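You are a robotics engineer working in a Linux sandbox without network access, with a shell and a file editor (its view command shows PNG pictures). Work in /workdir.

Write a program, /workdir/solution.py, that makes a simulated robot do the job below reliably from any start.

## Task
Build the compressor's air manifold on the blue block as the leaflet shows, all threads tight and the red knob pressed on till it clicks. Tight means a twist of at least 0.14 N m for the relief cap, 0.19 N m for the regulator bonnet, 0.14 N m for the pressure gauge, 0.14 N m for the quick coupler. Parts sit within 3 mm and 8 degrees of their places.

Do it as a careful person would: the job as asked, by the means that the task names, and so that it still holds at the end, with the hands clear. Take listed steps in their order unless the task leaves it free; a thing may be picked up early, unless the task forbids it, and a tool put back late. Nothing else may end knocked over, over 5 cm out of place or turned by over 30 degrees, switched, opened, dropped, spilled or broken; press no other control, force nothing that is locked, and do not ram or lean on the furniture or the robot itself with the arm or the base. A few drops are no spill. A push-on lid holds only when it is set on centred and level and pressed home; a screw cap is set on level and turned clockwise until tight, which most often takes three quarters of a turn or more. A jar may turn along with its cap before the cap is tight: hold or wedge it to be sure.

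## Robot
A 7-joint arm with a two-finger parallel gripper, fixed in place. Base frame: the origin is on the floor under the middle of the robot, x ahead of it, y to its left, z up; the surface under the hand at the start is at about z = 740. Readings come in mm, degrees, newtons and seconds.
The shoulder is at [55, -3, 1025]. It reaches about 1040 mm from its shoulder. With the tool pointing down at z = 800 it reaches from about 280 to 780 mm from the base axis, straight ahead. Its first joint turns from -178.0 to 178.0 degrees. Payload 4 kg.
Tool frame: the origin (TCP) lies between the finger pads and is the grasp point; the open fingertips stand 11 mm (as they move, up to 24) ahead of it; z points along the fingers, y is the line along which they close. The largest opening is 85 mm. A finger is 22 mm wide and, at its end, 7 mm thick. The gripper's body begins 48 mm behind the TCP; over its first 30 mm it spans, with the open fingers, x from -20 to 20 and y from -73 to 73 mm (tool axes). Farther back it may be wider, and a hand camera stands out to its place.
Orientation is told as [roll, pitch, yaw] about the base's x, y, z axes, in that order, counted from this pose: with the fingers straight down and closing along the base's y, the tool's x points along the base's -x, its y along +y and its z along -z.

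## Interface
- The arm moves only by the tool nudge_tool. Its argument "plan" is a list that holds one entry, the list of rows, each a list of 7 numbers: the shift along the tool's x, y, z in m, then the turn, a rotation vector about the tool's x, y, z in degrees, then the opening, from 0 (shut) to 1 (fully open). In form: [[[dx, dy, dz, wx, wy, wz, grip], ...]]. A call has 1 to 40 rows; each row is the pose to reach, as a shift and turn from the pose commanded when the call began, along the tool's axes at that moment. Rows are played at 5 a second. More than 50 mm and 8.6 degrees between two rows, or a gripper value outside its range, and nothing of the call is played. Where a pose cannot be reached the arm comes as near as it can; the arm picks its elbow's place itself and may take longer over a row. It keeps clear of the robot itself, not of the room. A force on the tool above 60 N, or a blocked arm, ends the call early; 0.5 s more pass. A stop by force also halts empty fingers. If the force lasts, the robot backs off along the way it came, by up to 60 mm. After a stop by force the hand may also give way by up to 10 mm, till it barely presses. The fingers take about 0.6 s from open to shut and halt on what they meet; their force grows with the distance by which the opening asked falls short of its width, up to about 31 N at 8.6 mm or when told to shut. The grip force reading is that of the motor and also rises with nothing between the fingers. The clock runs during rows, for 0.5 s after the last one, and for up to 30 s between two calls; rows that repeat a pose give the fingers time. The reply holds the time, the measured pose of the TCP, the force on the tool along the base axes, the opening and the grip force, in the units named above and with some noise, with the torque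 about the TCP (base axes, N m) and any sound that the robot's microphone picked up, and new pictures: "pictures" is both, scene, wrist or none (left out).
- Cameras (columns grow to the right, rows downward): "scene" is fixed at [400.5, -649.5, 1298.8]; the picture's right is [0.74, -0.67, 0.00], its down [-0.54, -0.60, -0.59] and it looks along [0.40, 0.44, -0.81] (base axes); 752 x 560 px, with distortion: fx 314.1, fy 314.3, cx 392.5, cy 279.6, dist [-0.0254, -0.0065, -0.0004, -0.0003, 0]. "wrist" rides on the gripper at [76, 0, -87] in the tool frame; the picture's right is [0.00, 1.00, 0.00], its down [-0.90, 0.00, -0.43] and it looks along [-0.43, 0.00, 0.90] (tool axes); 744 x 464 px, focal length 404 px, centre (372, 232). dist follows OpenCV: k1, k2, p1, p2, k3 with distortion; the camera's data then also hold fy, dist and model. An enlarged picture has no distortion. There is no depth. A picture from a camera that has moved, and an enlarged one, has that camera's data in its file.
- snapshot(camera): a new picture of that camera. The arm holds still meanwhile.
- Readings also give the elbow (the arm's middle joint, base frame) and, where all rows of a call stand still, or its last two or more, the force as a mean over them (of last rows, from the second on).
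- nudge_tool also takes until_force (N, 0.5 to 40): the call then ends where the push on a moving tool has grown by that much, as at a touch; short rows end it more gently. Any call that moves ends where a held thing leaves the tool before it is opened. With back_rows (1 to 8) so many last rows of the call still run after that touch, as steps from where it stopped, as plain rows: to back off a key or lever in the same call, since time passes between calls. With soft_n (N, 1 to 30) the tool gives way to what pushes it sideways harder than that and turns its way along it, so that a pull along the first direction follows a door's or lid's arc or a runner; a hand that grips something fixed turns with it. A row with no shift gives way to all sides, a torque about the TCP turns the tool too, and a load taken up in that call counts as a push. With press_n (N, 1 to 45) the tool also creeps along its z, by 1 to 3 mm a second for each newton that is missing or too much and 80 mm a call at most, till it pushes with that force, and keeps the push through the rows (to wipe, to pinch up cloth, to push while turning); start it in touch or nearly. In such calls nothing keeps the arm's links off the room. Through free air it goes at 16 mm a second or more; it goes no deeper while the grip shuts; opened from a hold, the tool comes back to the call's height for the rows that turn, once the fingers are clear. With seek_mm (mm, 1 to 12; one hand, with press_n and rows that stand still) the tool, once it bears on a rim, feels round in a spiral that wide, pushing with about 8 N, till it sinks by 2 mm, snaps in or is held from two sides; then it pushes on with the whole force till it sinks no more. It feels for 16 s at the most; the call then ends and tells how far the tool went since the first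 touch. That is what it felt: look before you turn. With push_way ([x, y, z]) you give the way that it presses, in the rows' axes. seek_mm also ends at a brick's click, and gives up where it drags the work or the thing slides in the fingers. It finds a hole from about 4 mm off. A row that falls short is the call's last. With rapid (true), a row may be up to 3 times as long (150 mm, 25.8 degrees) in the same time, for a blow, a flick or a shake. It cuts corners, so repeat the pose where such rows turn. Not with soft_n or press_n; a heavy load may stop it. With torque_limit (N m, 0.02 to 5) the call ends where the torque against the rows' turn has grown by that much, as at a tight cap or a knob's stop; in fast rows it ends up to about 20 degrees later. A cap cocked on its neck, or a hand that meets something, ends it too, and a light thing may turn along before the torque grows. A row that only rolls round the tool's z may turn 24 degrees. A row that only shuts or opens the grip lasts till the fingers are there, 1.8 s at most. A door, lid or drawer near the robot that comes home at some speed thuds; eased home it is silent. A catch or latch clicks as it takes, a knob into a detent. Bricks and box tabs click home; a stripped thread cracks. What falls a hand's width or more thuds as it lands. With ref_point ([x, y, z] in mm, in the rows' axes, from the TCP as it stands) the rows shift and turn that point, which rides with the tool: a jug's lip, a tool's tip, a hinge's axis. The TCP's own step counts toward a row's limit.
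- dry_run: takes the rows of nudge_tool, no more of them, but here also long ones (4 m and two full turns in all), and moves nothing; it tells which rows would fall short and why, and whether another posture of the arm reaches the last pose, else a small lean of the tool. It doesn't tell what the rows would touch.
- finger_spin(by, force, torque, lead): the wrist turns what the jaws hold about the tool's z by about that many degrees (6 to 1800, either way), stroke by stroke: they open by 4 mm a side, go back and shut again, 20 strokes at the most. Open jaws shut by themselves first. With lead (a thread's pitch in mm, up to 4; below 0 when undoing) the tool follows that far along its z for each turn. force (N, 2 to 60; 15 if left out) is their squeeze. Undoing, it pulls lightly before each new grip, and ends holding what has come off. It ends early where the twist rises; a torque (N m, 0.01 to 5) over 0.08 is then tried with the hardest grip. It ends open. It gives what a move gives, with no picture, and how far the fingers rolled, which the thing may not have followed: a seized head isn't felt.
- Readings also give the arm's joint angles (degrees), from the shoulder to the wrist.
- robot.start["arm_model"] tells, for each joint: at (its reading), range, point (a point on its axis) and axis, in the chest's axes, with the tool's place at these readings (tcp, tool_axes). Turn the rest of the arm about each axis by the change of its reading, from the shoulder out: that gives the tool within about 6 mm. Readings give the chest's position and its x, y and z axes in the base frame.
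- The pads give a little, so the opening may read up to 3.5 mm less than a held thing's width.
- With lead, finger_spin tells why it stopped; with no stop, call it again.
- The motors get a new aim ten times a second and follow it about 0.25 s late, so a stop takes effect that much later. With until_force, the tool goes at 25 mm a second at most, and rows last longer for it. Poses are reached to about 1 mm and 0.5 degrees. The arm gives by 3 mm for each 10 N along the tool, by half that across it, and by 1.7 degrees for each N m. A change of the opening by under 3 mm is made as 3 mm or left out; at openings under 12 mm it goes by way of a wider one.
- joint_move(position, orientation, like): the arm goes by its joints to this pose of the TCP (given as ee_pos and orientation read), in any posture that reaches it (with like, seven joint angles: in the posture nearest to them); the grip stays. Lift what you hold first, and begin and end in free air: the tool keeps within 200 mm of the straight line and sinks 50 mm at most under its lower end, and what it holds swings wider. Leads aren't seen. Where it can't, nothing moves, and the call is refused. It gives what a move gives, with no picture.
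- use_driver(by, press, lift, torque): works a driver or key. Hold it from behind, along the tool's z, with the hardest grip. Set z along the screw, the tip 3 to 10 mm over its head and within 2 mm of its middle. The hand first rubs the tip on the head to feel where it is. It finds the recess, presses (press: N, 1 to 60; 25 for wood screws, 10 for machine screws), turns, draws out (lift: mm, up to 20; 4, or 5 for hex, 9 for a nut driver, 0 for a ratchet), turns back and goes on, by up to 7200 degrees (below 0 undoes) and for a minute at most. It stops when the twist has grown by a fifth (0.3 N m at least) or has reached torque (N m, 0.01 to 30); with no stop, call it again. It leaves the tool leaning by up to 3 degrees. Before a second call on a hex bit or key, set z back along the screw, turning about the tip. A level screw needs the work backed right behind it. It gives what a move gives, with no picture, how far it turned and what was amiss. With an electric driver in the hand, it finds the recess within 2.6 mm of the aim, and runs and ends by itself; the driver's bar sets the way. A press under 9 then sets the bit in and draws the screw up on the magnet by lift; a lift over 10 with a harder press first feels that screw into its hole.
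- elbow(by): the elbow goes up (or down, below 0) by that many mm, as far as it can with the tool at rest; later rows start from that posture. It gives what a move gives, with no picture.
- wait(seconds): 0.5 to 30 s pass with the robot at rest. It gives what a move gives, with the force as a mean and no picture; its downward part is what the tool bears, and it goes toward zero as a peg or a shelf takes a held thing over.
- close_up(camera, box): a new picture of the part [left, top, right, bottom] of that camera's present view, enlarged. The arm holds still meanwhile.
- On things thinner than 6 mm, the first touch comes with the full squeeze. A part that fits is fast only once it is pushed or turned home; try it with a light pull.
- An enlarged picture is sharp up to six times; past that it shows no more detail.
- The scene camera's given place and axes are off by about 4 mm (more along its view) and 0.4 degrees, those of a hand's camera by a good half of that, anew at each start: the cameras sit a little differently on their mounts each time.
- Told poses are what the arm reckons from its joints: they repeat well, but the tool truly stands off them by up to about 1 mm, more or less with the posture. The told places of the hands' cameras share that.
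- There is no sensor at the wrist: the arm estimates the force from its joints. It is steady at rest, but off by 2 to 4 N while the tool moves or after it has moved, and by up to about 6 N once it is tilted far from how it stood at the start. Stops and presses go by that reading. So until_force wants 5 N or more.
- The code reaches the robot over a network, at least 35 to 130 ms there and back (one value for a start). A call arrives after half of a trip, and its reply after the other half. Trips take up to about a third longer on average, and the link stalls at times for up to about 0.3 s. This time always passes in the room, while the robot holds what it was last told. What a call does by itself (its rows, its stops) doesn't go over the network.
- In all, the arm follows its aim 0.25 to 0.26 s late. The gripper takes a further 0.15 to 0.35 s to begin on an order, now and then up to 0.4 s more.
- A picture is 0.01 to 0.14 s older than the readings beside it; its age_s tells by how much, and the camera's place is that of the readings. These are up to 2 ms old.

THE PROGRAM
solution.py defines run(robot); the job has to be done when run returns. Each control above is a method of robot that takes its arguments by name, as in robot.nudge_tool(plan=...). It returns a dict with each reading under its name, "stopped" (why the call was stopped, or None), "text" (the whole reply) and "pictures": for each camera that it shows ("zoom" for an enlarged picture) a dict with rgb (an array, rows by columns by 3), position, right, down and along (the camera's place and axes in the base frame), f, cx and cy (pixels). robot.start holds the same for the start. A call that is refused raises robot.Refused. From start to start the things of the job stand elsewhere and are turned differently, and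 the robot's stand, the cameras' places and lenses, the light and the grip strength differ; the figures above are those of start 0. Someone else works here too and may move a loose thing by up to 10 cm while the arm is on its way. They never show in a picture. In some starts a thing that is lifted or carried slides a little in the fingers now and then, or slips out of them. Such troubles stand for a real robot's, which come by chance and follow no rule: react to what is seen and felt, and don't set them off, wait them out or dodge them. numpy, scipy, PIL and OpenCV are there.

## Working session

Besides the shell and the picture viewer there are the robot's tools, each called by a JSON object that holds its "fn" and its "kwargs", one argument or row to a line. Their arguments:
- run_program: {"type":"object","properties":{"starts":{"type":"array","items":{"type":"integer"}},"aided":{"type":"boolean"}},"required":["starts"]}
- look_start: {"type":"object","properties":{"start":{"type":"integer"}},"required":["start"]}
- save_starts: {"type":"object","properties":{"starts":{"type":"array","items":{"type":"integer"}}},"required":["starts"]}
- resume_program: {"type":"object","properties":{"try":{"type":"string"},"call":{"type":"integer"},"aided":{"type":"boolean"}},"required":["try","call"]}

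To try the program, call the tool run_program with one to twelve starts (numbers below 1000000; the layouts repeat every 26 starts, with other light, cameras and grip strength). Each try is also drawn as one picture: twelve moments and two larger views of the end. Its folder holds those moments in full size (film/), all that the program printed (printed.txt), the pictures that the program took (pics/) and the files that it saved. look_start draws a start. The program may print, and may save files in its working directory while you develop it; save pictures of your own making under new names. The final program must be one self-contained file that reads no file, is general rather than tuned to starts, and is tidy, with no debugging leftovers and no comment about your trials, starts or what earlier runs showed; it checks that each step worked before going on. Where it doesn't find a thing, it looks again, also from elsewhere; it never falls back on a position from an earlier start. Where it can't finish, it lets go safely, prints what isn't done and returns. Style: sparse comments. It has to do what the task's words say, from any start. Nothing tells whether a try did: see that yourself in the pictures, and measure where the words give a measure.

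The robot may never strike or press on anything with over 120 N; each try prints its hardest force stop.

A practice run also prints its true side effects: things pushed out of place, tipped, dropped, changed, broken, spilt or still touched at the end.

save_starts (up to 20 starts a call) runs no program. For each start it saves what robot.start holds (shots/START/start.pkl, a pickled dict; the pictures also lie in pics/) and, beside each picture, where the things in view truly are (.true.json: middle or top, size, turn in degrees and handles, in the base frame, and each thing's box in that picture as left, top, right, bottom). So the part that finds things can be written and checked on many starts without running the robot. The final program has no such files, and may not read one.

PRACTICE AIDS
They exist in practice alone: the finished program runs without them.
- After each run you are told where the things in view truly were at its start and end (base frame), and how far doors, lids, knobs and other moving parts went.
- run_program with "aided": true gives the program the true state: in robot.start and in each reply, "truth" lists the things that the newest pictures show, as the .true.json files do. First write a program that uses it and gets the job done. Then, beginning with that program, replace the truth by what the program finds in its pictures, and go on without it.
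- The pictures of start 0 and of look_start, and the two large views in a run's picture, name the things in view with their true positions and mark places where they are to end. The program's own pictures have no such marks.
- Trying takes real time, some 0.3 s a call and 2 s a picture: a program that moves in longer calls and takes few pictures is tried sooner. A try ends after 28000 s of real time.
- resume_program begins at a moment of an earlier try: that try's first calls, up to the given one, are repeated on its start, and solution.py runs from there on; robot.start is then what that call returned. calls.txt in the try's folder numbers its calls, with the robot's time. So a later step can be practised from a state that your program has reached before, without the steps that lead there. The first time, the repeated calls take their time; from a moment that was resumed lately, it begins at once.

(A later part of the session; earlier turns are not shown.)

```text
truly, at the start (base frame, mm): relief poppet middle [795.0, 115.0, 746.0], turned 95.0 degrees; small spring middle [727.0, 216.0, 776.0], turned -170.0 degrees; valve pin middle [542.0, -26.0, 755.0], turned -101.0 degrees; regulator piston middle [661.0, 5.0, 756.0], turned -116.0 degrees; large spring middle [725.0, 70.0, 780.0], turned 180.0 degrees; relief cap middle [429.0, 235.0, 753.0], turned 169.0 degrees; regulator bonnet middle [745.0, -73.0, 763.0], turned -152.0 degrees; regulator knob middle [460.0, -138.0, 752.0], turned -75.0 degrees; pressure gauge middle [671.0, -196.0, 760.0], turned 54.0 degrees; quick coupler middle [811.0, -326.0, 752.0], turned 165.0 degrees; quick coupler middle [635.0, -334.0, 752.0], turned 102.0 degrees; long slat middle [525.0, -545.0, 751.0], turned -90.0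 degrees; long slat middle [581.0, -545.0, 751.0], turned -90.0 degrees
truly, at the end (base frame, mm): relief poppet middle [795.0, 115.0, 746.0], turned 95.0 degrees; small spring middle [727.0, 216.0, 776.0], turned -170.0 degrees; valve pin middle [542.0, -26.0, 755.0], turned -101.0 degrees; regulator piston middle [661.0, 5.0, 756.0], turned -116.0 degrees; large spring middle [725.0, 70.0, 780.0], turned 180.0 degrees; relief cap middle [429.0, 235.0, 753.0], turned 169.0 degrees; regulator bonnet middle [745.0, -73.0, 763.0], turned -152.0 degrees; regulator knob middle [460.0, -138.0, 752.0], turned -75.0 degrees; pressure gauge middle [671.0, -196.0, 760.0], turned 54.0 degrees; quick coupler middle [811.0, -326.0, 752.0], turned 165.0 degrees; quick coupler middle [635.0, -334.0, 752.0], turned 102.0 degrees
None
fly 25.3 [-0.3  0.1 -0.4] [ 0.2 -0.2 -0.1] [-39.6  49.1 -53.1  70.5  28.6  74.9  71.5] None
fly 28.6 [-0.3  0.1 -0.3] [-0.1 -0.1 -0. ] [ -6.8  51.9 -26.8  51.3  19.9  85.6 -14. ] None
fly 32.3 [ 0.7 -0.3  0.2] [ 0.1  0.1 -0.3] [  20.1   43.2    0.7   68.4   23.6   78.3 -116.2] None
fly 34.5 [-0.  -0.3 -0. ] [ 0.1 -0.1 -0. ] [-27.8  47.6 -14.3  58.8   1.6  79.2 -62.7] None
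block [604.42 -32.74 777.87] 90.05 [-1.27  0.77 -0.71 -0.35 -0.01  0.08] 0.8139437211255774
fly 37.7 [0.2 0.5 0.2] [ 0.  -0.1 -0.1] [-42.2  37.2 -19.3  88.   21.8  32.8 -16.3] None
fly 40.7 [-1.3  3.2 -0.4] [ 0.9  0.9 -1.7] [-35.2  74.4  -9.6   2.2   5.8 105.7 -44.2] None
fly 43.6 [-0.6 -0.1 -0.9] [-0.3 -0.3 -0.1] [-27.8  56.1 -15.   36.8  14.7  63.5  -4.8] None
fly 45.9 [-7.6 -5.1 -1.3] [  6.5  -1.7 -15.6] [-16.8  70.8  -0.8   2.2  15.6  88.9 -37.3] None
fly 48.9 [-0.1  0.7  0.6] [-0.   0.2  0.1] [-28.2  33.2 -15.7  92.9  17.5  30.5 -13.8] None
fly 51.8 [0.3 0.5 0.4] [ 0.1 -0.2  0.2] [-23.9  65.9  -5.6  20.    1.3  97.8 -45.9] None
fly 55.0 [0.6 1.7 0.3] [-0.1  0.3  0.4] [-35.3  10.4 -18.1 132.4  14.9  12.9 -14.2] None
fly 58.1 [ 0.9  1.  -0.1] [ 0.3 -0.3  0.2] [-32.7  31.6  -9.3  92.    1.1  60.4 -44.6] None
fly 61.3 [1.4 0.2 1.6] [0.  0.1 0.4] [-17.7  39.2 -19.7  81.6  21.3  37.1 -15.5] None
fly 64.2 [-9.8  7.2  1.6] [ 3.2  3.6 -7.6] [-10.8  73.  -11.5   3.2   7.6 102.5 -39. ] None
fly 67.7 [-0.5  1.  -0.2] [-0.   0.1  0.1] [-19.4  17.  -19.6 122.4  20.4  17.3 -19. ] None
fly 70.6 [0.3 0.5 0.1] [0.  0.1 0.2] [-16.1  38.5 -11.3  78.6   3.9  66.9 -47.3] None
fly 73.5 [0.3 0.8 0.5] [-0.   0.   0.3] [-12.8  29.7 -19.  100.9  21.7  27.  -18.5] None
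fly 76.4 [ 0.3 -0.1 -0.4] [ 0.  -0.   0.1] [ -8.5  55.8 -10.7  43.3   5.2  84.8 -47.7] None
fly 79.5 [ 0.7  0.8 -0.2] [-0.   0.  -0.2] [ -7.2  36.  -21.7  84.8  22.   37.5 -16. ] None
fly 82.6 [-6.9  3.3 -0.6] [ 1.8  2.  -4.3] [  1.1  71.9 -11.8   2.9   8.  106.1 -42. ] None
fly 85.5 [-0.1 -0.1  0.7] [ 0.1  0.1 -0.2] [ -0.4  43.8 -19.2  64.1  18.2  49.5 -10.2] None
fly 88.2 [0.3 0.3 0.8] [0.  0.1 0.2] [ 20.8  53.5   3.6  41.8  19.6  72.6 -63.8] None
fly 91.3 [ 0.3 -0.   0.2] [-0.3 -0.2  0.1] [  6.4  40.1 -20.6  77.5  21.6  40.8 -15. ] None
fly 93.8 [-17.6   3.5   0.3] [  4.1   5.3 -11.6] [ 13.7  72.2 -11.7   2.8   8.2 101.8 -35.4] None
fly 97.6 [-1.3 -0.5  0.3] [-0.2  0.1 -0.4] [ 17.1  11.8 -17.7 130.   16.9  14.3 -15.9] None
fly 100.5 [ 0.2 -0.2  0.5] [-0.2 -0.   0. ] [ 19.   33.1  -9.9  88.8   2.3  62.1 -45.8] None
real 139.86030793190002
```

```bash
cd /workdir && ls -la . src dev runs | head -120 && cat build.sh
```

```text
.:
total 68
drwxr-xr-x  9 agent agent  4096 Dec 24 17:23 .
drwxr-xr-x 22 root  root   4096 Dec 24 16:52 ..
drwxr-xr-x  2 agent agent  4096 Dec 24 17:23 __pycache__
-rwxr-xr-x  1 agent agent   200 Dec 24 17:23 build.sh
drwxr-xr-x  2 agent agent  4096 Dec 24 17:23 dev
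drwxr-xr-x  2 agent agent  4096 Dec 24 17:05 pics
drwxr-xr-x 24 agent agent  4096 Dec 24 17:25 runs
drwxr-xr-x 15 agent agent  4096 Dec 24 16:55 shots
-rw-r--r--  1 agent agent   538 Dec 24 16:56 show_truth.py
-rw-r--r--  1 agent agent 19910 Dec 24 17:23 solution.py
drwxr-xr-x  2 agent agent  4096 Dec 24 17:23 src
drwxr-xr-x  3 agent agent  4096 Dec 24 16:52 start0

dev:
total 52
drwxr-xr-x 2 agent agent 4096 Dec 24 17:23 .
drwxr-xr-x 9 agent agent 4096 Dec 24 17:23 ..
-rw-r--r-- 1 agent agent 4101 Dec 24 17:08 base0.py
-rw-r--r-- 1 agent agent  176 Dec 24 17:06 cal0.npy
-rw-r--r-- 1 agent agent 2121 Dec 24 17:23 collect.py
-rw-r--r-- 1 agent agent  947 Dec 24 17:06 m1.py
-rw-r--r-- 1 agent agent 1908 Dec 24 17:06 m2.py
-rw-r--r-- 1 agent agent 1513 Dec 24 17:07 m3.py
-rw-r--r-- 1 agent agent 1004 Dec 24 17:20 m4.py
-rw-r--r-- 1 agent agent 1603 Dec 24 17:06 meas.py
-rw-r--r-- 1 agent agent  436 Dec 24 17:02 mont.py
-rw-r--r-- 1 agent agent  628 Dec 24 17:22 t_block.py

runs:
total 96
drwxr-xr-x 24 agent agent 4096 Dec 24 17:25 .
drwxr-xr-x  9 agent agent 4096 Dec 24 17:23 ..
drwxr-xr-x  4 agent agent 4096 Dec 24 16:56 002_start0
drwxr-xr-x  4 agent agent 4096 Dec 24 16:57 003_start0
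drwxr-xr-x  4 agent agent 4096 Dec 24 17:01 004_start0
drwxr-xr-x  4 agent agent 4096 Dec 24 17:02 005_start0
drwxr-xr-x  4 agent agent 4096 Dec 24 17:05 006_start0
drwxr-xr-x  4 agent agent 4096 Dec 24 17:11 007_start0
drwxr-xr-x  4 agent agent 4096 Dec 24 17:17 008_start0
drwxr-xr-x  4 agent agent 4096 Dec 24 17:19 009_start35
drwxr-xr-x  4 agent agent 4096 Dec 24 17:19 009_start61
drwxr-xr-x  4 agent agent 4096 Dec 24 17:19 009_start9
drwxr-xr-x  4 agent agent 4096 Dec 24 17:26 010_start0
drwxr-xr-x  4 agent agent 4096 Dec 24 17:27 010_start1
drwxr-xr-x  4 agent agent 4096 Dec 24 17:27 010_start11
drwxr-xr-x  4 agent agent 4096 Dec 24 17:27 010_start12
drwxr-xr-x  4 agent agent 4096 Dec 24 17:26 010_start2
drwxr-xr-x  4 agent agent 4096 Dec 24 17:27 010_start3
drwxr-xr-x  4 agent agent 4096 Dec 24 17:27 010_start4
drwxr-xr-x  4 agent agent 4096 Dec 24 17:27 010_start5
drwxr-xr-x  4 agent agent 4096 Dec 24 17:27 010_start6
drwxr-xr-x  4 agent agent 4096 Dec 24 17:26 010_start7
drwxr-xr-x  4 agent agent 4096 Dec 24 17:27 010_start8
drwxr-xr-x  4 agent agent 4096 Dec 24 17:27 010_start9

src:
total 36
drwxr-xr-x 2 agent agent 4096 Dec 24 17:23 .
drwxr-xr-x 9 agent agent 4096 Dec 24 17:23 ..
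-rw-r--r-- 1 agent agent 2128 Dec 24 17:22 00_head.py
-rw-r--r-- 1 agent agent 1345 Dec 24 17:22 05_hand.py
-rw-r--r-- 1 agent agent 9134 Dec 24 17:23 10_view.py
-rw-r--r-- 1 agent agent 5182 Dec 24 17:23 30_arm.py
#!/bin/bash
# ./build.sh [extra main]
cd /workdir
if [ -n "$1" ]; then cat src/[0-8]*.py "$@" > solution.py; else cat src/*.py > solution.py; fi
python3 -m py_compile solution.py && wc -l solution.py
```

```bash
cd /workdir && cat src/00_head.py src/05_hand.py src/10_view.py src/30_arm.py
```

```text
"""Builds the air manifold: finds the block and the parts with the hand camera, then fits them in the leaflet's order."""
import cv2
import numpy as np
from scipy import ndimage
from scipy.spatial.transform import Rotation

# Lengths are in mm, angles in degrees, forces in N, torques in N m.
X, Y, Z = np.eye(3)
TOOL_DOWN = np.diag([-1.0, 1.0, -1.0])
CAMERA_AT = np.array([76.0, 0.0, -87.0])
CAMERA_ALONG = np.array([-0.43, 0.0, 0.903])
TABLE_GUESS = 740.0

BLOCK_HALF = np.array([152.5, 30.0])
BLOCK_HEIGHT = 36.0
RIM_HEIGHT = 14.0
# Ports: place along the block, height and radius of the mouth's edge.
PORTS = {
    'outer': (-127.5, 0.0, 7.97),
    'inner': (-77.6, 0.0, 7.97),
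    'gauge': (-17.6, 0.0, 6.28),
    'regulator': (58.4, RIM_HEIGHT, 19.65),
    'relief': (124.8, RIM_HEIGHT, 7.78),
}


class Trouble(Exception):
    pass


def unit(v):
    v = np.asarray(v, float)
    return v / np.maximum(np.linalg.norm(v, axis=-1, keepdims=True), 1e-12)


def norm(v):
    return np.linalg.norm(v, axis=-1)


def rotation(vector):
    return Rotation.from_rotvec(np.array(vector, float), degrees=True).as_matrix()


def rotation_vector(matrix):
    return Rotation.from_matrix(matrix).as_rotvec(degrees=True)


def angle_between(a, b):
    return np.degrees(np.arccos(np.clip((unit(a) * unit(b)).sum(-1), -1, 1)))


def wrap(angle):
    return (angle + 180) % 360 - 180


def heading(yaw):
    yaw = np.radians(yaw)
    return np.stack([np.cos(yaw), np.sin(yaw), np.zeros_like(yaw)], -1)


def yaw_of(v):
    return np.degrees(np.arctan2(v[..., 1], v[..., 0]))


def frame_along(z, near_x=None):
    z = unit(z)
    if near_x is None or norm(np.cross(z, near_x)) < 1e-6:
        near_x = X if abs(z[0]) < 0.9 else Y
    x = unit(near_x - z * (z @ near_x))
    return np.column_stack([x, np.cross(z, x), z])


def tool_frame(yaw, pitch=0.0):
    return rotation(Z * yaw) @ TOOL_DOWN @ rotation(Y * pitch)


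def lattice(*axes):
    return np.stack(np.meshgrid(*axes, indexing='ij'), -1).reshape(-1, len(axes))


def span(low, high, step):
    return np.linspace(low, high, max(2, int(np.ceil(abs(high - low) / step)) + 1))


# ---------------------------------------------------------------- the gripper's shape

def tip_ahead(gap):
    return 10.2 + 57.15 * (np.sqrt(1 - ((gap / 2 - 5) / 57.15) ** 2) - 0.755)


def finger_bars(gap):
    """One finger's links as bars in the tool's yz plane: both ends, half thickness, half width along x."""
    y, z = gap / 2, tip_ahead(gap)
    knuckle = np.interp(gap, (0, 43, 85), (55, 61, 62)), np.interp(gap, (0, 43, 85), (-63, -75, -87))
    return [((y + 3.5, z - 3.5), (y + 3.5, z - 34), 3.5, 11.0),
            ((y + 9.5, z - 9.5), (y + 9.5, z - 40), 3.5, 7.5),
            ((y + 8, z - 45), (y + 25.5, z - 51), 6.5, 14.0),
            ((y + 7.5, z - 44), (13, -77), 6.0, 19.5),
            ((y + 25.5, z - 51), knuckle, 6.5, 14.0)]


def finger_links(gap, grow=0.0, step=1e3):
    """Points on each link of both fingers, in the tool frame."""
    links = []
    for start, end, thick, wide in finger_bars(gap):
        start, end = np.array([0, *start]), np.array([0, *end])
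        along, length = unit(end - start), norm(end - start)
        thick, wide = thick + grow, wide + grow
        grid = lattice(span(-wide, wide, step), (-thick, thick), span(-thick, length + thick, step))
        points = start + grid @ np.array([X, np.cross(along, X), along])
        links += [points, points * [1, -1, 1]]
    return links


# ---------------------------------------------------------------- pictures

class View:
    """A picture with its camera; mount is the hand camera's error (shift and turn in its own axes)."""

    def __init__(self, picture, mount=np.zeros(6), gap=None):
        self.f, self.cx, self.cy = picture['f'], picture['cx'], picture['cy']
        self.rgb = np.ascontiguousarray(picture['rgb'][..., :3])
        if picture.get('dist') is not None:
            lens = np.array([[self.f, 0, self.cx], [0, picture.get('fy', self.f), self.cy], [0, 0, 1]])
            self.rgb = cv2.undistort(self.rgb, lens, np.array(picture['dist'], float))
        self.height, self.width = self.rgb.shape[:2]
        self.told_at = np.array(picture['position'], float)
        axes = np.column_stack([picture['right'], picture['down'], picture['along']])
        self.told_axes = Rotation.from_matrix(axes).as_matrix()
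        self.set_mount(mount)
        self.tone = cv2.GaussianBlur(self.rgb.astype(np.float32), (0, 0), 0.8)
        self.free = np.ones((self.height, self.width), bool)
        if gap is not None:
            self.mask_fingers(gap)

    def set_mount(self, mount):
        self.at = self.told_at + self.told_axes @ mount[:3]
        self.axes = self.told_axes @ rotation(mount[3:])

    def mask_fingers(self, gap):
        along = unit(CAMERA_ALONG)
        tool = self.told_axes @ np.array([Y, np.cross(along, Y), along])
        tcp = self.told_at - tool @ CAMERA_AT
        mask = np.zeros((self.height, self.width), np.uint8)
        for link in finger_links(gap, grow=0.4):
            cv2.fillConvexPoly(mask, cv2.convexHull(self.project(tcp + link @ tool.T).round().astype(np.int32)), 1)
        self.free = mask == 0

    def project(self, points):
        local = (points - self.at) @ self.axes
        return local[..., :2] / np.maximum(local[..., 2:], 1.0) * self.f + [self.cx, self.cy]

    def scale(self, point):
        return self.f / np.maximum((point - self.at) @ self.axes[:, 2], 1.0)

    def on_level(self, pixels, z):
        flat = (np.asarray(pixels, float) - [self.cx, self.cy]) / self.f
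        rays = np.concatenate([flat, np.ones_like(flat[..., :1])], -1) @ self.axes.T
        return self.at + rays * ((z - self.at[2]) / np.minimum(rays[..., 2:], -1e-3))

    def lookup(self, pixels):
        """Rows, columns and whether the pixels are in sight."""
        u, v = np.rint(pixels[..., 0]).astype(int), np.rint(pixels[..., 1]).astype(int)
        inside = (u >= 1) & (u < self.width - 1) & (v >= 1) & (v < self.height - 1)
        u, v = np.clip(u, 0, self.width - 1), np.clip(v, 0, self.height - 1)
        return v, u, inside & self.free[v, u]

    def find_edges(self, points, tangents, reach):
        """The strongest edge near each model point: its offset in mm, its strength and the offset's gradient."""
        pixels = self.project(points)
        along = unit(self.project(points + 0.05 * tangents) - pixels)
        normal = np.column_stack([-along[:, 1], along[:, 0]])
        scale = self.scale(points)
        reach = max(reach * np.median(scale), 1.5)
        steps = np.arange(-np.ceil(reach) - 2, np.ceil(reach) + 2.1, 0.5)
        line = pixels[:, None] + normal[:, None] * steps[:, None]
        profile = 0
        for side in (-1.5, 0.0, 1.5):
            at = (line + side * along[:, None]).astype(np.float32)
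            profile = profile + cv2.remap(self.tone, at[..., 0], at[..., 1], cv2.INTER_LINEAR) / 3
        change = profile[:, 2:] - profile[:, :-2]
        grey = change.mean(-1, keepdims=True)
        slope = np.sqrt(grey[..., 0] ** 2 + 3 * ((change - grey) ** 2).sum(-1))
        slope = slope * self.lookup(line[:, 1:-1])[2]
        left, mid, right = slope[:, :-2], slope[:, 1:-1], slope[:, 2:]
        steps = steps[2:-2]
        merit = np.sqrt(mid) * np.exp(-0.5 * (steps / reach) ** 2) * (mid >= left) * (mid > right) * (left * right > 0)
        rows, best = np.arange(len(points)), merit.argmax(1)
        a, b, c = left[rows, best], mid[rows, best], right[rows, best]
        offset = steps[best] + 0.25 * (a - c) / np.minimum(a - 2 * b + c, -1e-6)
        found = (merit[rows, best] > 0) & self.lookup(pixels)[2]
        flat = (pixels - [self.cx, self.cy]) / self.f
        gradient = np.column_stack([normal, -(normal * flat).sum(1)]) @ self.axes.T
        return np.where(found, offset / scale, 0.0), b * found, gradient


def circle(centre, radius, count=48):
    angles = np.arange(count) * 360.0 / count
    return centre + radius * heading(angles), heading(angles + 90)


def robust_solve(jacobian, offset, weight, reach, prior, pull):
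    """Reweighted least squares step with a Gaussian prior."""
    step = np.zeros(jacobian.shape[1])
    for _ in range(5):
        w = weight / (1 + ((offset - jacobian @ step) / (0.4 * reach)) ** 2) ** 2
        step = np.linalg.solve((jacobian * w[:, None]).T @ jacobian + prior, (jacobian.T * w) @ offset + prior @ pull)
    return step


# ---------------------------------------------------------------- the block

class Block:
    """Middle of the top face, and the heading from the couplers' end to the relief valve's."""

    def __init__(self, centre, yaw):
        self.centre, self.yaw = np.array(centre, float), yaw

    @property
    def axes(self):
        return rotation(Z * self.yaw)

    @property
    def table(self):
        return self.centre[2] - BLOCK_HEIGHT

    def place(self, local):
        return self.centre + np.asarray(local, float) @ self.axes.T

    def port(self, name):
        return self.place(X * PORTS[name][0])

    def edges(self, ports):
        pieces = [circle(np.array([PORTS[n][0], 0, PORTS[n][1]]), PORTS[n][2]) for n in ports]
        for side in (-1, 1):
            for run, across, k in ((X, Y, 0), (Y, X, 1)):
                steps = span(2 - BLOCK_HALF[k], BLOCK_HALF[k] - 2, 2.0)[:, None]
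                pieces.append((steps * run + side * BLOCK_HALF[1 - k] * across, np.tile(run, (len(steps), 1))))
        points, tangents = (np.vstack(p) for p in zip(*pieces))
        return self.place(points), tangents @ self.axes.T


def blue_mask(rgb):
    r, g, b = cv2.split(cv2.GaussianBlur(rgb.astype(np.float32), (0, 0), 1.0))
    return (b > 1.3 * r + 8) & (b > 1.08 * g)


def spot_block(view):
    """A first guess of the block from a picture that shows all of it."""
    level = TABLE_GUESS + BLOCK_HEIGHT
    blue = blue_mask(view.rgb)
    labels, count = ndimage.label(ndimage.binary_opening(blue))
    best, best_miss = None, 45.0
    for index in np.nonzero(np.bincount(labels.ravel())[1:] > 150)[0] + 1:
        pixels = np.argwhere(labels == index)[:, ::-1]
        flat = view.on_level(pixels, level)[:, :2].astype(np.float32)
        corners = cv2.boxPoints(cv2.minAreaRect(flat))
        length, width = sorted((corners[1] - corners[0], corners[2] - corners[1]), key=norm, reverse=True)
        middle = np.append(corners.mean(0), level)
        # The sides show too and shift the outline toward the camera.
        skirt = (middle - view.at) * BLOCK_HEIGHT / (view.at[2] - level + BLOCK_HEIGHT) * [1, 1, 0]
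        miss = sum(abs(norm(side) - 2 * half - abs(unit(side) @ skirt[:2]))
                   for side, half in ((length, BLOCK_HALF[0]), (width, BLOCK_HALF[1])))
        if miss < best_miss:
            best, best_miss = Block(middle + skirt / 2, float(yaw_of(length))), miss
    if best is not None:
        cups = [circle(best.place([side * PORTS['regulator'][0], 0, 8]), 13)[0] for side in (1, -1)]
        covered = [blue[view.lookup(view.project(cup))[:2]].mean() for cup in cups]
        best.yaw += 180 * (covered[0] > covered[1])
    return best


def fit_block(block, views, mount, reaches, ports=tuple(PORTS), slack=(30, 30, 3, 10), mount_slack=(1e-3, 1e-3)):
    """Fits the block, and the camera's mount with it, to the edges; gives the share of edges that agree."""
    block, mount = Block(block.centre, block.yaw), np.array(mount, float)
    prior = np.diag(1 / np.concatenate([slack, np.repeat(mount_slack, 3)]) ** 2)
    moved = np.zeros(10)
    for reach in reaches:
        points, tangents = block.edges(ports)
        rows = []
        for view in views:
            view.set_mount(mount)
            offset, strength, gradient = view.find_edges(points, tangents, reach)
            turn = np.radians(np.cross(points - block.centre, gradient)[:, 2])
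            swing = np.radians(np.cross(points - view.at, gradient))
            weight = strength / (strength + 6) * min(1.0, view.scale(block.centre) / 3)
            seen = view.lookup(view.project(points))[2]
            rows.append(np.column_stack([gradient, turn, -gradient @ view.axes, -swing @ view.axes, offset, weight])[seen])
        rows = np.vstack(rows)
        step = robust_solve(rows[:, :10], rows[:, 10], rows[:, 11], reach, prior, -moved)
        moved += step
        block.centre += step[:3]
        block.yaw += step[3]
        mount += step[4:]
    for view in views:
        view.set_mount(mount)
    agree = (abs(rows[:, 10] - rows[:, :10] @ step) < 0.5) & (rows[:, 11] > 0.1)
    return block, mount, agree.mean() if len(rows) > 60 else 0.0


# ---------------------------------------------------------------- the arm

def split_lean(frame):
    """A tool frame as its lean from straight down (a rotation vector) and its yaw."""
    axis = np.cross(-Z, frame[:, 2])
    lean = unit(axis) * angle_between(-Z, frame[:, 2])
    return lean, float(yaw_of((rotation(-lean) @ frame @ TOOL_DOWN)[:, 0]))


class Arm:
    def __init__(self, robot):
        self.robot = robot
        self.read(robot.start)
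        self.aim, self.aim_frame = self.at.copy(), self.frame.copy()
        self.opening = min(self.gap, 85.0)
        self.mount = np.zeros(6)
        model = robot.start['arm_model']
        self.shoulder = np.array(robot.start['chest position']) + model['point'][1]

    def read(self, reply):
        self.reply = reply
        self.at = np.array(reply['ee_pos'], float)
        self.frame = Rotation.from_euler('xyz', reply['orientation'], degrees=True).as_matrix() @ TOOL_DOWN
        self.gap = reply['finger_gap']
        self.joints = np.array(reply['joint angles'], float)
        self.force = np.array(reply.get('mean force', reply['contact_force']), float)
        self.torque = np.array(reply['ft_torque'], float)
        return reply

    def rows(self, poses, openings=None):
        openings = [self.opening] * len(poses) if openings is None else openings
        return [[float(v) for v in (*((at - self.aim) @ self.aim_frame / 1000),
                                    *rotation_vector(self.aim_frame.T @ frame), np.clip(opening / 85, 0, 1))]
                for (at, frame), opening in zip(poses, openings)]

    def play(self, poses, openings=None, **options):
        """Runs the poses as rows; gives the reason if the call was stopped."""
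        reply = self.read(self.robot.nudge_tool(plan=[self.rows(poses, openings)], **options))
        self.aim, self.aim_frame = poses[-1]
        if openings is not None:
            self.opening = openings[-1]
        if reply['stopped'] or 'press_n' in options or self.off(*poses[-1]) > 4:
            self.aim, self.aim_frame = self.at.copy(), self.frame.copy()
        return reply['stopped']

    def off(self, at, frame):
        return max(norm(at - self.at), 2 * norm(rotation_vector(self.frame.T @ frame)))

    def line(self, at, frame=None, step=45.0, turn=8.0):
        frame = self.aim_frame if frame is None else frame
        shift, spin = at - self.aim, rotation_vector(self.aim_frame.T @ frame)
        count = int(max(1, np.ceil(norm(shift) / step), np.ceil(norm(spin) / turn)))
        return [(self.aim + shift * k / count, self.aim_frame @ rotation(spin * k / count)) for k in range(1, count + 1)]

    def follow(self, poses, **options):
        for k in range(0, len(poses), 20):
            stopped = self.play(poses[k:k + 20], **options)
            if stopped:
                return stopped

    def move(self, at, frame=None, step=45.0, rest=0, **options):
        poses = self.line(at, frame, step)
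        return self.follow(poses + poses[-1:] * rest, **options)

    def bearing(self, at):
        return float(yaw_of(at - self.shoulder))

    def swing(self, start, end, wrist):
        """Poses from start to end that turn the way the last joint's range allows; wrist is that joint at the start."""
        (lean0, yaw0), (lean1, yaw1) = split_lean(start[1]), split_lean(end[1])
        spin0 = wrist + wrap(yaw0 - self.bearing(start[0]) - 180 - wrist)
        spin1 = wrap(yaw1 - self.bearing(end[0]) - 180)
        turn = spin1 - spin0 + self.bearing(end[0]) - self.bearing(start[0])
        count = int(max(1, np.ceil(norm(end[0] - start[0]) / 45), np.ceil((abs(turn) + norm(lean1 - lean0)) / 8.3)))
        return [(start[0] + (end[0] - start[0]) * k, rotation(lean0 + (lean1 - lean0) * k) @ tool_frame(yaw0 + turn * k))
                for k in np.arange(1, count + 1) / count]

    def fly(self, at, frame):
        poses = self.swing((self.aim, self.aim_frame), (at, frame), self.joints[6])
        return self.follow(poses + poses[-1:])

    def look(self, target=None, half=None):
        """The hand camera's picture, or the part of it that shows half mm round the target."""
        if target is None:
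            picture = self.robot.snapshot(camera='wrist')['pictures']['wrist']
            self.lens = picture['f'], picture['cx'], picture['cy'], picture['rgb'].shape[1::-1]
            return View(picture, self.mount, self.gap)
        f, cx, cy, size = self.lens
        along = unit(CAMERA_ALONG)
        local = np.array([Y, np.cross(along, Y), along]) @ ((target - self.at) @ self.frame - CAMERA_AT) - self.mount[:3]
        size = np.array(size, float)
        box = size * np.clip(2 * half * f / local[2] / size[1], 1 / 6, 1)
        corner = np.clip(local[:2] / local[2] * f + [cx, cy] - box / 2, 0, size - box)
        reply = self.robot.close_up(camera='wrist', box=[int(round(v)) for v in (*corner, *(corner + box))])
        return View(reply['pictures']['zoom'], self.mount, self.gap)


def camera_pose(target, distance, frame):
    """The tool's pose that puts the target in the middle of the hand camera's picture."""
    return target - frame @ (unit(CAMERA_ALONG) * distance + CAMERA_AT), frame
```

```bash
cd /workdir && cat dev/collect.py dev/meas.py dev/m3.py show_truth.py; ls start0/pics; python3 show_truth.py 0 4 9
```

```text
import pickle, time
def pack(v,**k):
    return dict(png=cv2.imencode('.png',v.rgb)[1].tobytes(),position=v.told_at,right=v.told_axes[:,0],down=v.told_axes[:,1],along=v.told_axes[:,2],f=v.f,cx=v.cx,cy=v.cy,**k)
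def run(robot):
    t0=time.time()
    arm=Arm(robot); arm.look(); truth={}
    sv=View(robot.start['pictures']['scene']); block=spot_block(sv)
    block=fit_block(block,[sv],np.zeros(6),(10,6,4,3),slack=(30,30,.01,10))[0]
    log=dict(survey=[],cal=[],parts=[],truth=robot.start['truth'],block0=(block.centre,block.yaw))
    def fly(at,fr):
        st=arm.fly(at,fr); print('fly',arm.reply['t'],(arm.at-at).round(1),rotation_vector(fr.T@arm.frame).round(1),arm.joints,st)
    arm.move(arm.aim*[1,1,0]+Z*1060)
    side=1 if (arm.at-block.centre)@block.axes[:,0]>0 else -1
    V=[]
    for u,v,yaw in [(300,100,90),(100,100,90),(-100,100,90),(-300,100,90),(-300,-80,90),(-100,-80,90),(100,-80,90),(300,-80,90)]:
        fly(*camera_pose(block.place([u*side,v,-36]),390,tool_frame(block.yaw+yaw,25)))
        V.append(arm.look()); log['survey'].append(pack(V[-1],gap=arm.gap))
    block=fit_block(block,V,np.zeros(6),(12,8,5,3,2),mount_slack=(2.5,.3))[0]
    for u,yaw,pitch in ((70*side,170,10),(-70*side,90,-5),(-70*side,0,25),(70*side,10,-10)):
        t=block.place([u,0,0])
        fly(*camera_pose(t,270,tool_frame(block.yaw+yaw,pitch)))
        V.append(arm.look(t,75)); log['cal'].append(pack(V[-1],gap=arm.gap))
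    block,arm.mount,q=fit_block(block,V,np.zeros(6),(5,4,3,2,1.5,1,.7,.5),mount_slack=(2.5,.3))
    print('block',block.centre.round(2),round(block.yaw,2),arm.mount.round(2),q)
    log['block']=(block.centre,block.yaw); log['mount']=arm.mount
    for t in sorted(robot.start['truth'][:11],key=lambda t:t['centre'][1]):
        c=np.array(t['centre']); b=arm.bearing(c); far=norm((c-arm.shoulder)[:2])>720
        for yaw,pitch in ((b+180,25),(b+130,25 if far else -5)):
            fly(*camera_pose(c,330 if far else 270,tool_frame(yaw,pitch)))
            log['parts'].append(pack(arm.look(c,55),gap=arm.gap,truth=t))
    pickle.dump(log,open('log.pkl','wb')); print('real',time.time()-t0)
import numpy as np, pickle, cv2
from scipy.spatial.transform import Rotation as Rot
from scipy.ndimage import map_coordinates, gaussian_filter
from scipy.optimize import least_squares
def campose(c,cal=np.zeros(6)):
    A=np.array([c['right'],c['down'],c['along']],float).T
    U,_,Vt=np.linalg.svd(A); A=U@Vt
    return np.array(c['position'],float)+A@cal[:3], A@Rot.from_rotvec(np.radians(cal[3:])).as_matrix()
def proj(c,P,cal=np.zeros(6)):
    p,A=campose(c,cal); d=(P-p)@A
    return np.stack([c['cx']+c['f']*d[...,0]/d[...,2],c['cy']+c['f']*d[...,1]/d[...,2]],-1)
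def back(c,uv,z,cal=np.zeros(6)):
    p,A=campose(c,cal); uv=np.asarray(uv,float)
    d=np.stack([(uv[...,0]-c['cx'])/c['f'],(uv[...,1]-c['cy'])/c['f'],np.ones(uv.shape[:-1])],-1)@A.T
    return p+d*((z-p[2])/d[...,2])[...,None]
def search(img,uv,n,R):
    s=np.arange(-R-1,R+1.01,0.5)
    Q=uv[:,None]+n[:,None]*s[None,:,None]
    v=np.stack([map_coordinates(img[...,k],[Q[...,1],Q[...,0]],order=1,mode='nearest') for k in range(3)],-1)
    g=np.linalg.norm(v[:,2:]-v[:,:-2],axis=-1); s=s[1:-1]
    i=np.argmax((g*np.exp(-0.5*(s/R)**2))[:,1:-1],1)+1; k=np.arange(len(uv))
    a,b,c=g[k,i-1],g[k,i],g[k,i+1]
    off=np.clip(0.5*(a-c)/np.minimum(a-2*b+c,-1e-6),-1,1)*0.5
    H,W=img.shape[:2]
    ok=(uv[:,0]>R)&(uv[:,0]<W-R)&(uv[:,1]>R)&(uv[:,1]<H-R)
    return s[i]+off,b*ok
def rect(c,o,ex,ey,w,h,res,cal=np.zeros(6)):
    X,Y=np.meshgrid(np.arange(w[0],w[1],1/res),np.arange(h[0],h[1],1/res))
    uv=proj(c,o+X[...,None]*ex+Y[...,None]*ey,cal).astype(np.float32)
    return cv2.remap(c['rgb'],uv[...,0],uv[...,1],cv2.INTER_CUBIC)
import sys; sys.path.insert(0,'dev')
from meas import *
L=pickle.load(open('runs/006_start0/log.pkl','rb')); cal=np.load('dev/cal0.npy')
def panel(c,o,a,h,w,res=10):
    a=np.array(a,float);a/=np.linalg.norm(a);p,_=campose(c,cal);o=np.array(o,float)
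    e=np.cross(a,p-o);e/=np.linalg.norm(e)
    print('view angle to axis',np.degrees(np.arccos(a@(p-o)/np.linalg.norm(p-o))))
    im=rect(c,o,a,e,(-h,h),(-w,w),res,cal).copy()
    for k in range(-h,h+1):
        x=int((k+h)*res)
        cv2.line(im,(x,0),(x,12 if k%5==0 else 5),(255,255,0),1)
        if k%5==0:
            im[::4,min(x,im.shape[1]-1)]=(0,255,255); cv2.putText(im,str(k),(x-8,26),0,.4,(255,255,0))
    for k in range(-w,w+1):
        y=int((k+w)*res)
        cv2.line(im,(0,y),(12 if k%5==0 else 5,y),(255,255,0),1)
        if k%5==0:
            im[min(y,im.shape[0]-1),::4]=(0,255,255); cv2.putText(im,str(k),(14,y+4),0,.4,(255,255,0))
    return im
def ax(yaw,el=0): 
    y,e=np.radians([yaw,el]);return [np.cos(y)*np.cos(e),np.sin(y)*np.cos(e),np.sin(e)]
P=[panel(L['coupler'][0][1],[537,-471,753.4],ax(113+180-45*0-0+0-0+0) if 0 else ax(-67),35,18),
   panel(L['poppet'][0][1],[521,-45,747],ax(178),17,9,20),
   panel(L['cap'][0][1],[591,87,754],ax(-44,-4),35,18),
   panel(L['bonnet'][0][1],[734,-137,764],ax(-162,-18),46,30,7.5)]
H=max(p.shape[0] for p in P);W=max(p.shape[1] for p in P)
P=[np.pad(p,((0,H-p.shape[0]),(0,W-p.shape[1]),(0,0))) for p in P]
cv2.imwrite('pics/m.png',np.vstack([np.hstack(P[:2]),np.hstack(P[2:])])[...,::-1])
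import json,sys,pickle
for s in map(int,sys.argv[1:]):
    d=json.load(open(f'shots/{s}/pics/000_scene.true.json'))
    st=pickle.load(open(f'shots/{s}/start.pkl','rb'))
    print('start',s, st['ee_pos'], st['orientation'], st['chest position'], st['pictures']['scene']['position'], st['pictures']['scene']['f'], st['pictures']['scene']['rgb'].shape, st['pictures']['wrist']['f'], st['pictures']['wrist']['rgb'].shape)
    for t in d['things']:
        print('   %-18s'%t['name'],t['centre'],t['size'],t['yaw'],t['tilt'],t['foot_top_z'])
000_scene.json
000_scene.png
000_wrist.json
000_wrist.png
start 0 [274.8, -361.1, 1020.6] [0.1, -0.1, -0.2] [0.1, -0.0, 1024.9] [ 400.5 -649.5 1298.8] 314.1 (560, 752, 3) 404.0 (464, 744, 3)
   relief poppet      [521.0, -45.0, 746.0] [12.0, 12.0, 26.0] -92.0 90 [737.0, 755.0]
   small spring       [719.0, 103.0, 776.0] [13.0, 12.0, 24.0] -160.0 0 [764.0, 788.0]
   valve pin          [861.0, 155.0, 755.0] [17.0, 17.0, 31.0] -132.0 0 [740.0, 771.0]
   regulator piston   [789.0, 153.0, 756.0] [36.0, 36.0, 32.0] -33.0 0 [740.0, 772.0]
   large spring       [725.0, 1.0, 780.0] [21.0, 20.0, 32.0] 176.0 0 [764.0, 796.0]
   relief cap         [591.0, 87.0, 753.0] [28.0, 28.0, 50.0] -44.0 94 [738.0, 769.0]
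   regulator bonnet   [734.0, -137.0, 763.0] [52.0, 52.0, 75.0] -162.0 108 [727.0, 799.0]
   regulator knob     [654.0, -145.0, 752.0] [38.0, 38.0, 25.0] 52.0 0 [740.0, 765.0]
   pressure gauge     [596.0, -336.0, 760.0] [42.0, 42.0, 40.0] 133.0 0 [740.0, 780.0]
   quick coupler      [687.0, -451.0, 752.0] [25.0, 25.0, 48.0] -28.0 90 [740.0, 765.0]
   quick coupler      [537.0, -471.0, 752.0] [25.0, 25.0, 48.0] 113.0 90 [740.0, 765.0]
start 4 [323.6, -326.8, 1098.8] [0.0, 0.0, -0.1] [0.0, 0.0, 1024.8] [ 400.1 -499.4 1298.7] 385.5 (560, 752, 3) 404.0 (464, 744, 3)
   relief poppet      [794.0, 69.0, 746.0] [12.0, 12.0, 26.0] 147.0 90 [739.0, 753.0]
   small spring       [735.0, 118.0, 776.0] [13.0, 12.0, 24.0] -170.0 0 [764.0, 788.0]
   valve pin          [669.0, 207.0, 755.0] [17.0, 17.0, 31.0] -64.0 0 [740.0, 771.0]
   regulator piston   [489.0, 193.0, 756.0] [36.0, 36.0, 32.0] 92.0 0 [740.0, 772.0]
   large spring       [725.0, 23.0, 780.0] [21.0, 20.0, 32.0] -160.0 0 [764.0, 796.0]
   relief cap         [664.0, 10.0, 753.0] [28.0, 28.0, 50.0] -14.0 94 [738.0, 769.0]
   regulator bonnet   [539.0, -436.0, 763.0] [52.0, 52.0, 75.0] 59.0 108 [727.0, 799.0]
   regulator knob     [823.0, -460.0, 752.0] [38.0, 38.0, 25.0] -83.0 0 [740.0, 765.0]
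   pressure gauge     [784.0, -213.0, 761.0] [42.0, 42.0, 40.0] -69.0 90 [731.0, 790.0]
   quick coupler      [764.0, -145.0, 753.0] [25.0, 25.0, 48.0] 18.0 90 [735.0, 770.0]
   quick coupler      [600.0, -474.0, 752.0] [25.0, 25.0, 48.0] 131.0 90 [740.0, 765.0]
start 9 [550.7, -62.9, 1018.1] [0.1, -0.1, -0.1] [0.1, 0.1, 1024.9] [ 400. -649. 1299.] 400.3 (560, 752, 3) 404.0 (464, 744, 3)
   relief poppet      [654.0, 40.0, 753.0] [12.0, 12.0, 26.0] 167.0 0 [740.0, 766.0]
   small spring       [732.0, 202.0, 776.0] [13.0, 12.0, 24.0] -176.0 0 [764.0, 788.0]
   valve pin          [717.0, -28.0, 755.0] [17.0, 17.0, 31.0] -153.0 0 [740.0, 771.0]
   regulator piston   [559.0, 204.0, 756.0] [36.0, 36.0, 32.0] 108.0 0 [740.0, 772.0]
   large spring       [725.0, 95.0, 780.0] [21.0, 20.0, 32.0] -169.0 0 [764.0, 796.0]
   relief cap         [675.0, 240.0, 753.0] [28.0, 28.0, 50.0] -56.0 94 [738.0, 769.0]
   regulator bonnet   [520.0, -253.0, 763.0] [52.0, 52.0, 75.0] -171.0 108 [727.0, 799.0]
   regulator knob     [762.0, -90.0, 752.0] [38.0, 38.0, 25.0] -63.0 0 [740.0, 765.0]
   pressure gauge     [659.0, -405.0, 760.0] [42.0, 42.0, 40.0] 126.0 180 [740.0, 780.0]
   quick coupler      [775.0, -311.0, 753.0] [25.0, 25.0, 48.0] 31.0 90 [740.0, 765.0]
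   quick coupler      [599.0, -397.0, 752.0] [25.0, 25.0, 48.0] -83.0 90 [740.0, 765.0]
   manifold leaflet   [917.0, -91.0, 873.0] [420.0, 193.0, 265.0] -91.0 0 [740.0, 1005.0]
```

View /workdir/start0/pics/000_scene.png

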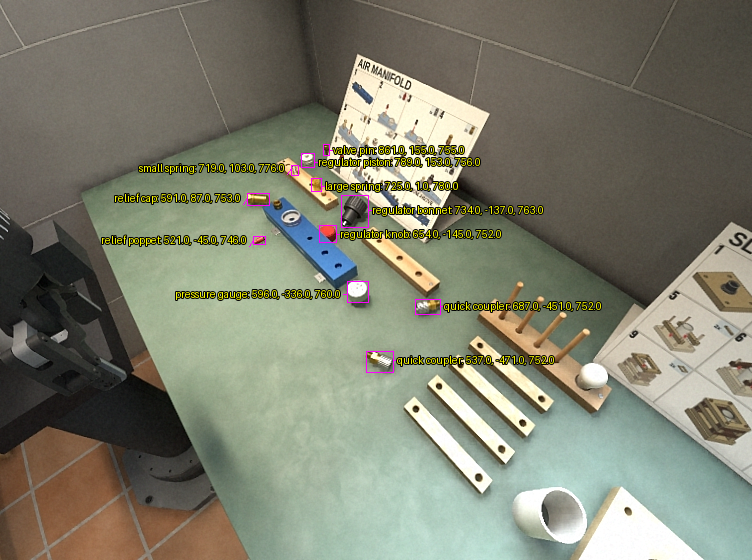

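```bash
cd /workdir && cat > dev/data.py <<'EOF'
import pickle, numpy as np, cv2
STARTS=[0,1,2,3,4,5,6,7,8,9,11,12]
def pic(d):
    p=dict(d); p['rgb']=cv2.imdecode(np.frombuffer(d['png'],np.uint8),cv2.IMREAD_COLOR); return p
def load(s):
    return pickle.load(open(f'/workdir/runs/010_start{s}/log.pkl','rb'))
def sheet(ims,cols,name,scale=1.0):
    ims=[cv2.resize(i,None,fx=scale,fy=scale,interpolation=cv2.INTER_AREA) if scale!=1 else i for i in ims]
    H=max(i.shape[0] for i in ims);W=max(i.shape[1] for i in ims)
    ims=[np.pad(i,((0,H-i.shape[0]+2),(0,W-i.shape[1]+2),(0,0))) for i in ims]
    while len(ims)%cols: ims.append(np.zeros_like(ims[0]))
    cv2.imwrite('/workdir/pics/'+name,np.vstack([np.hstack(ims[i:i+cols]) for i in range(0,len(ims),cols)])[...,::-1])
EOF
python3 -c "
import sys; sys.path.insert(0,'dev')
from data import *
L=load(4)
sheet([pic(d)['rgb'] for d in L['survey']],2,'a.png',0.9)
sheet([pic(d)['rgb'] for d in L['parts']],4,'b.png',0.55)
"
```

```text
(no output)
```

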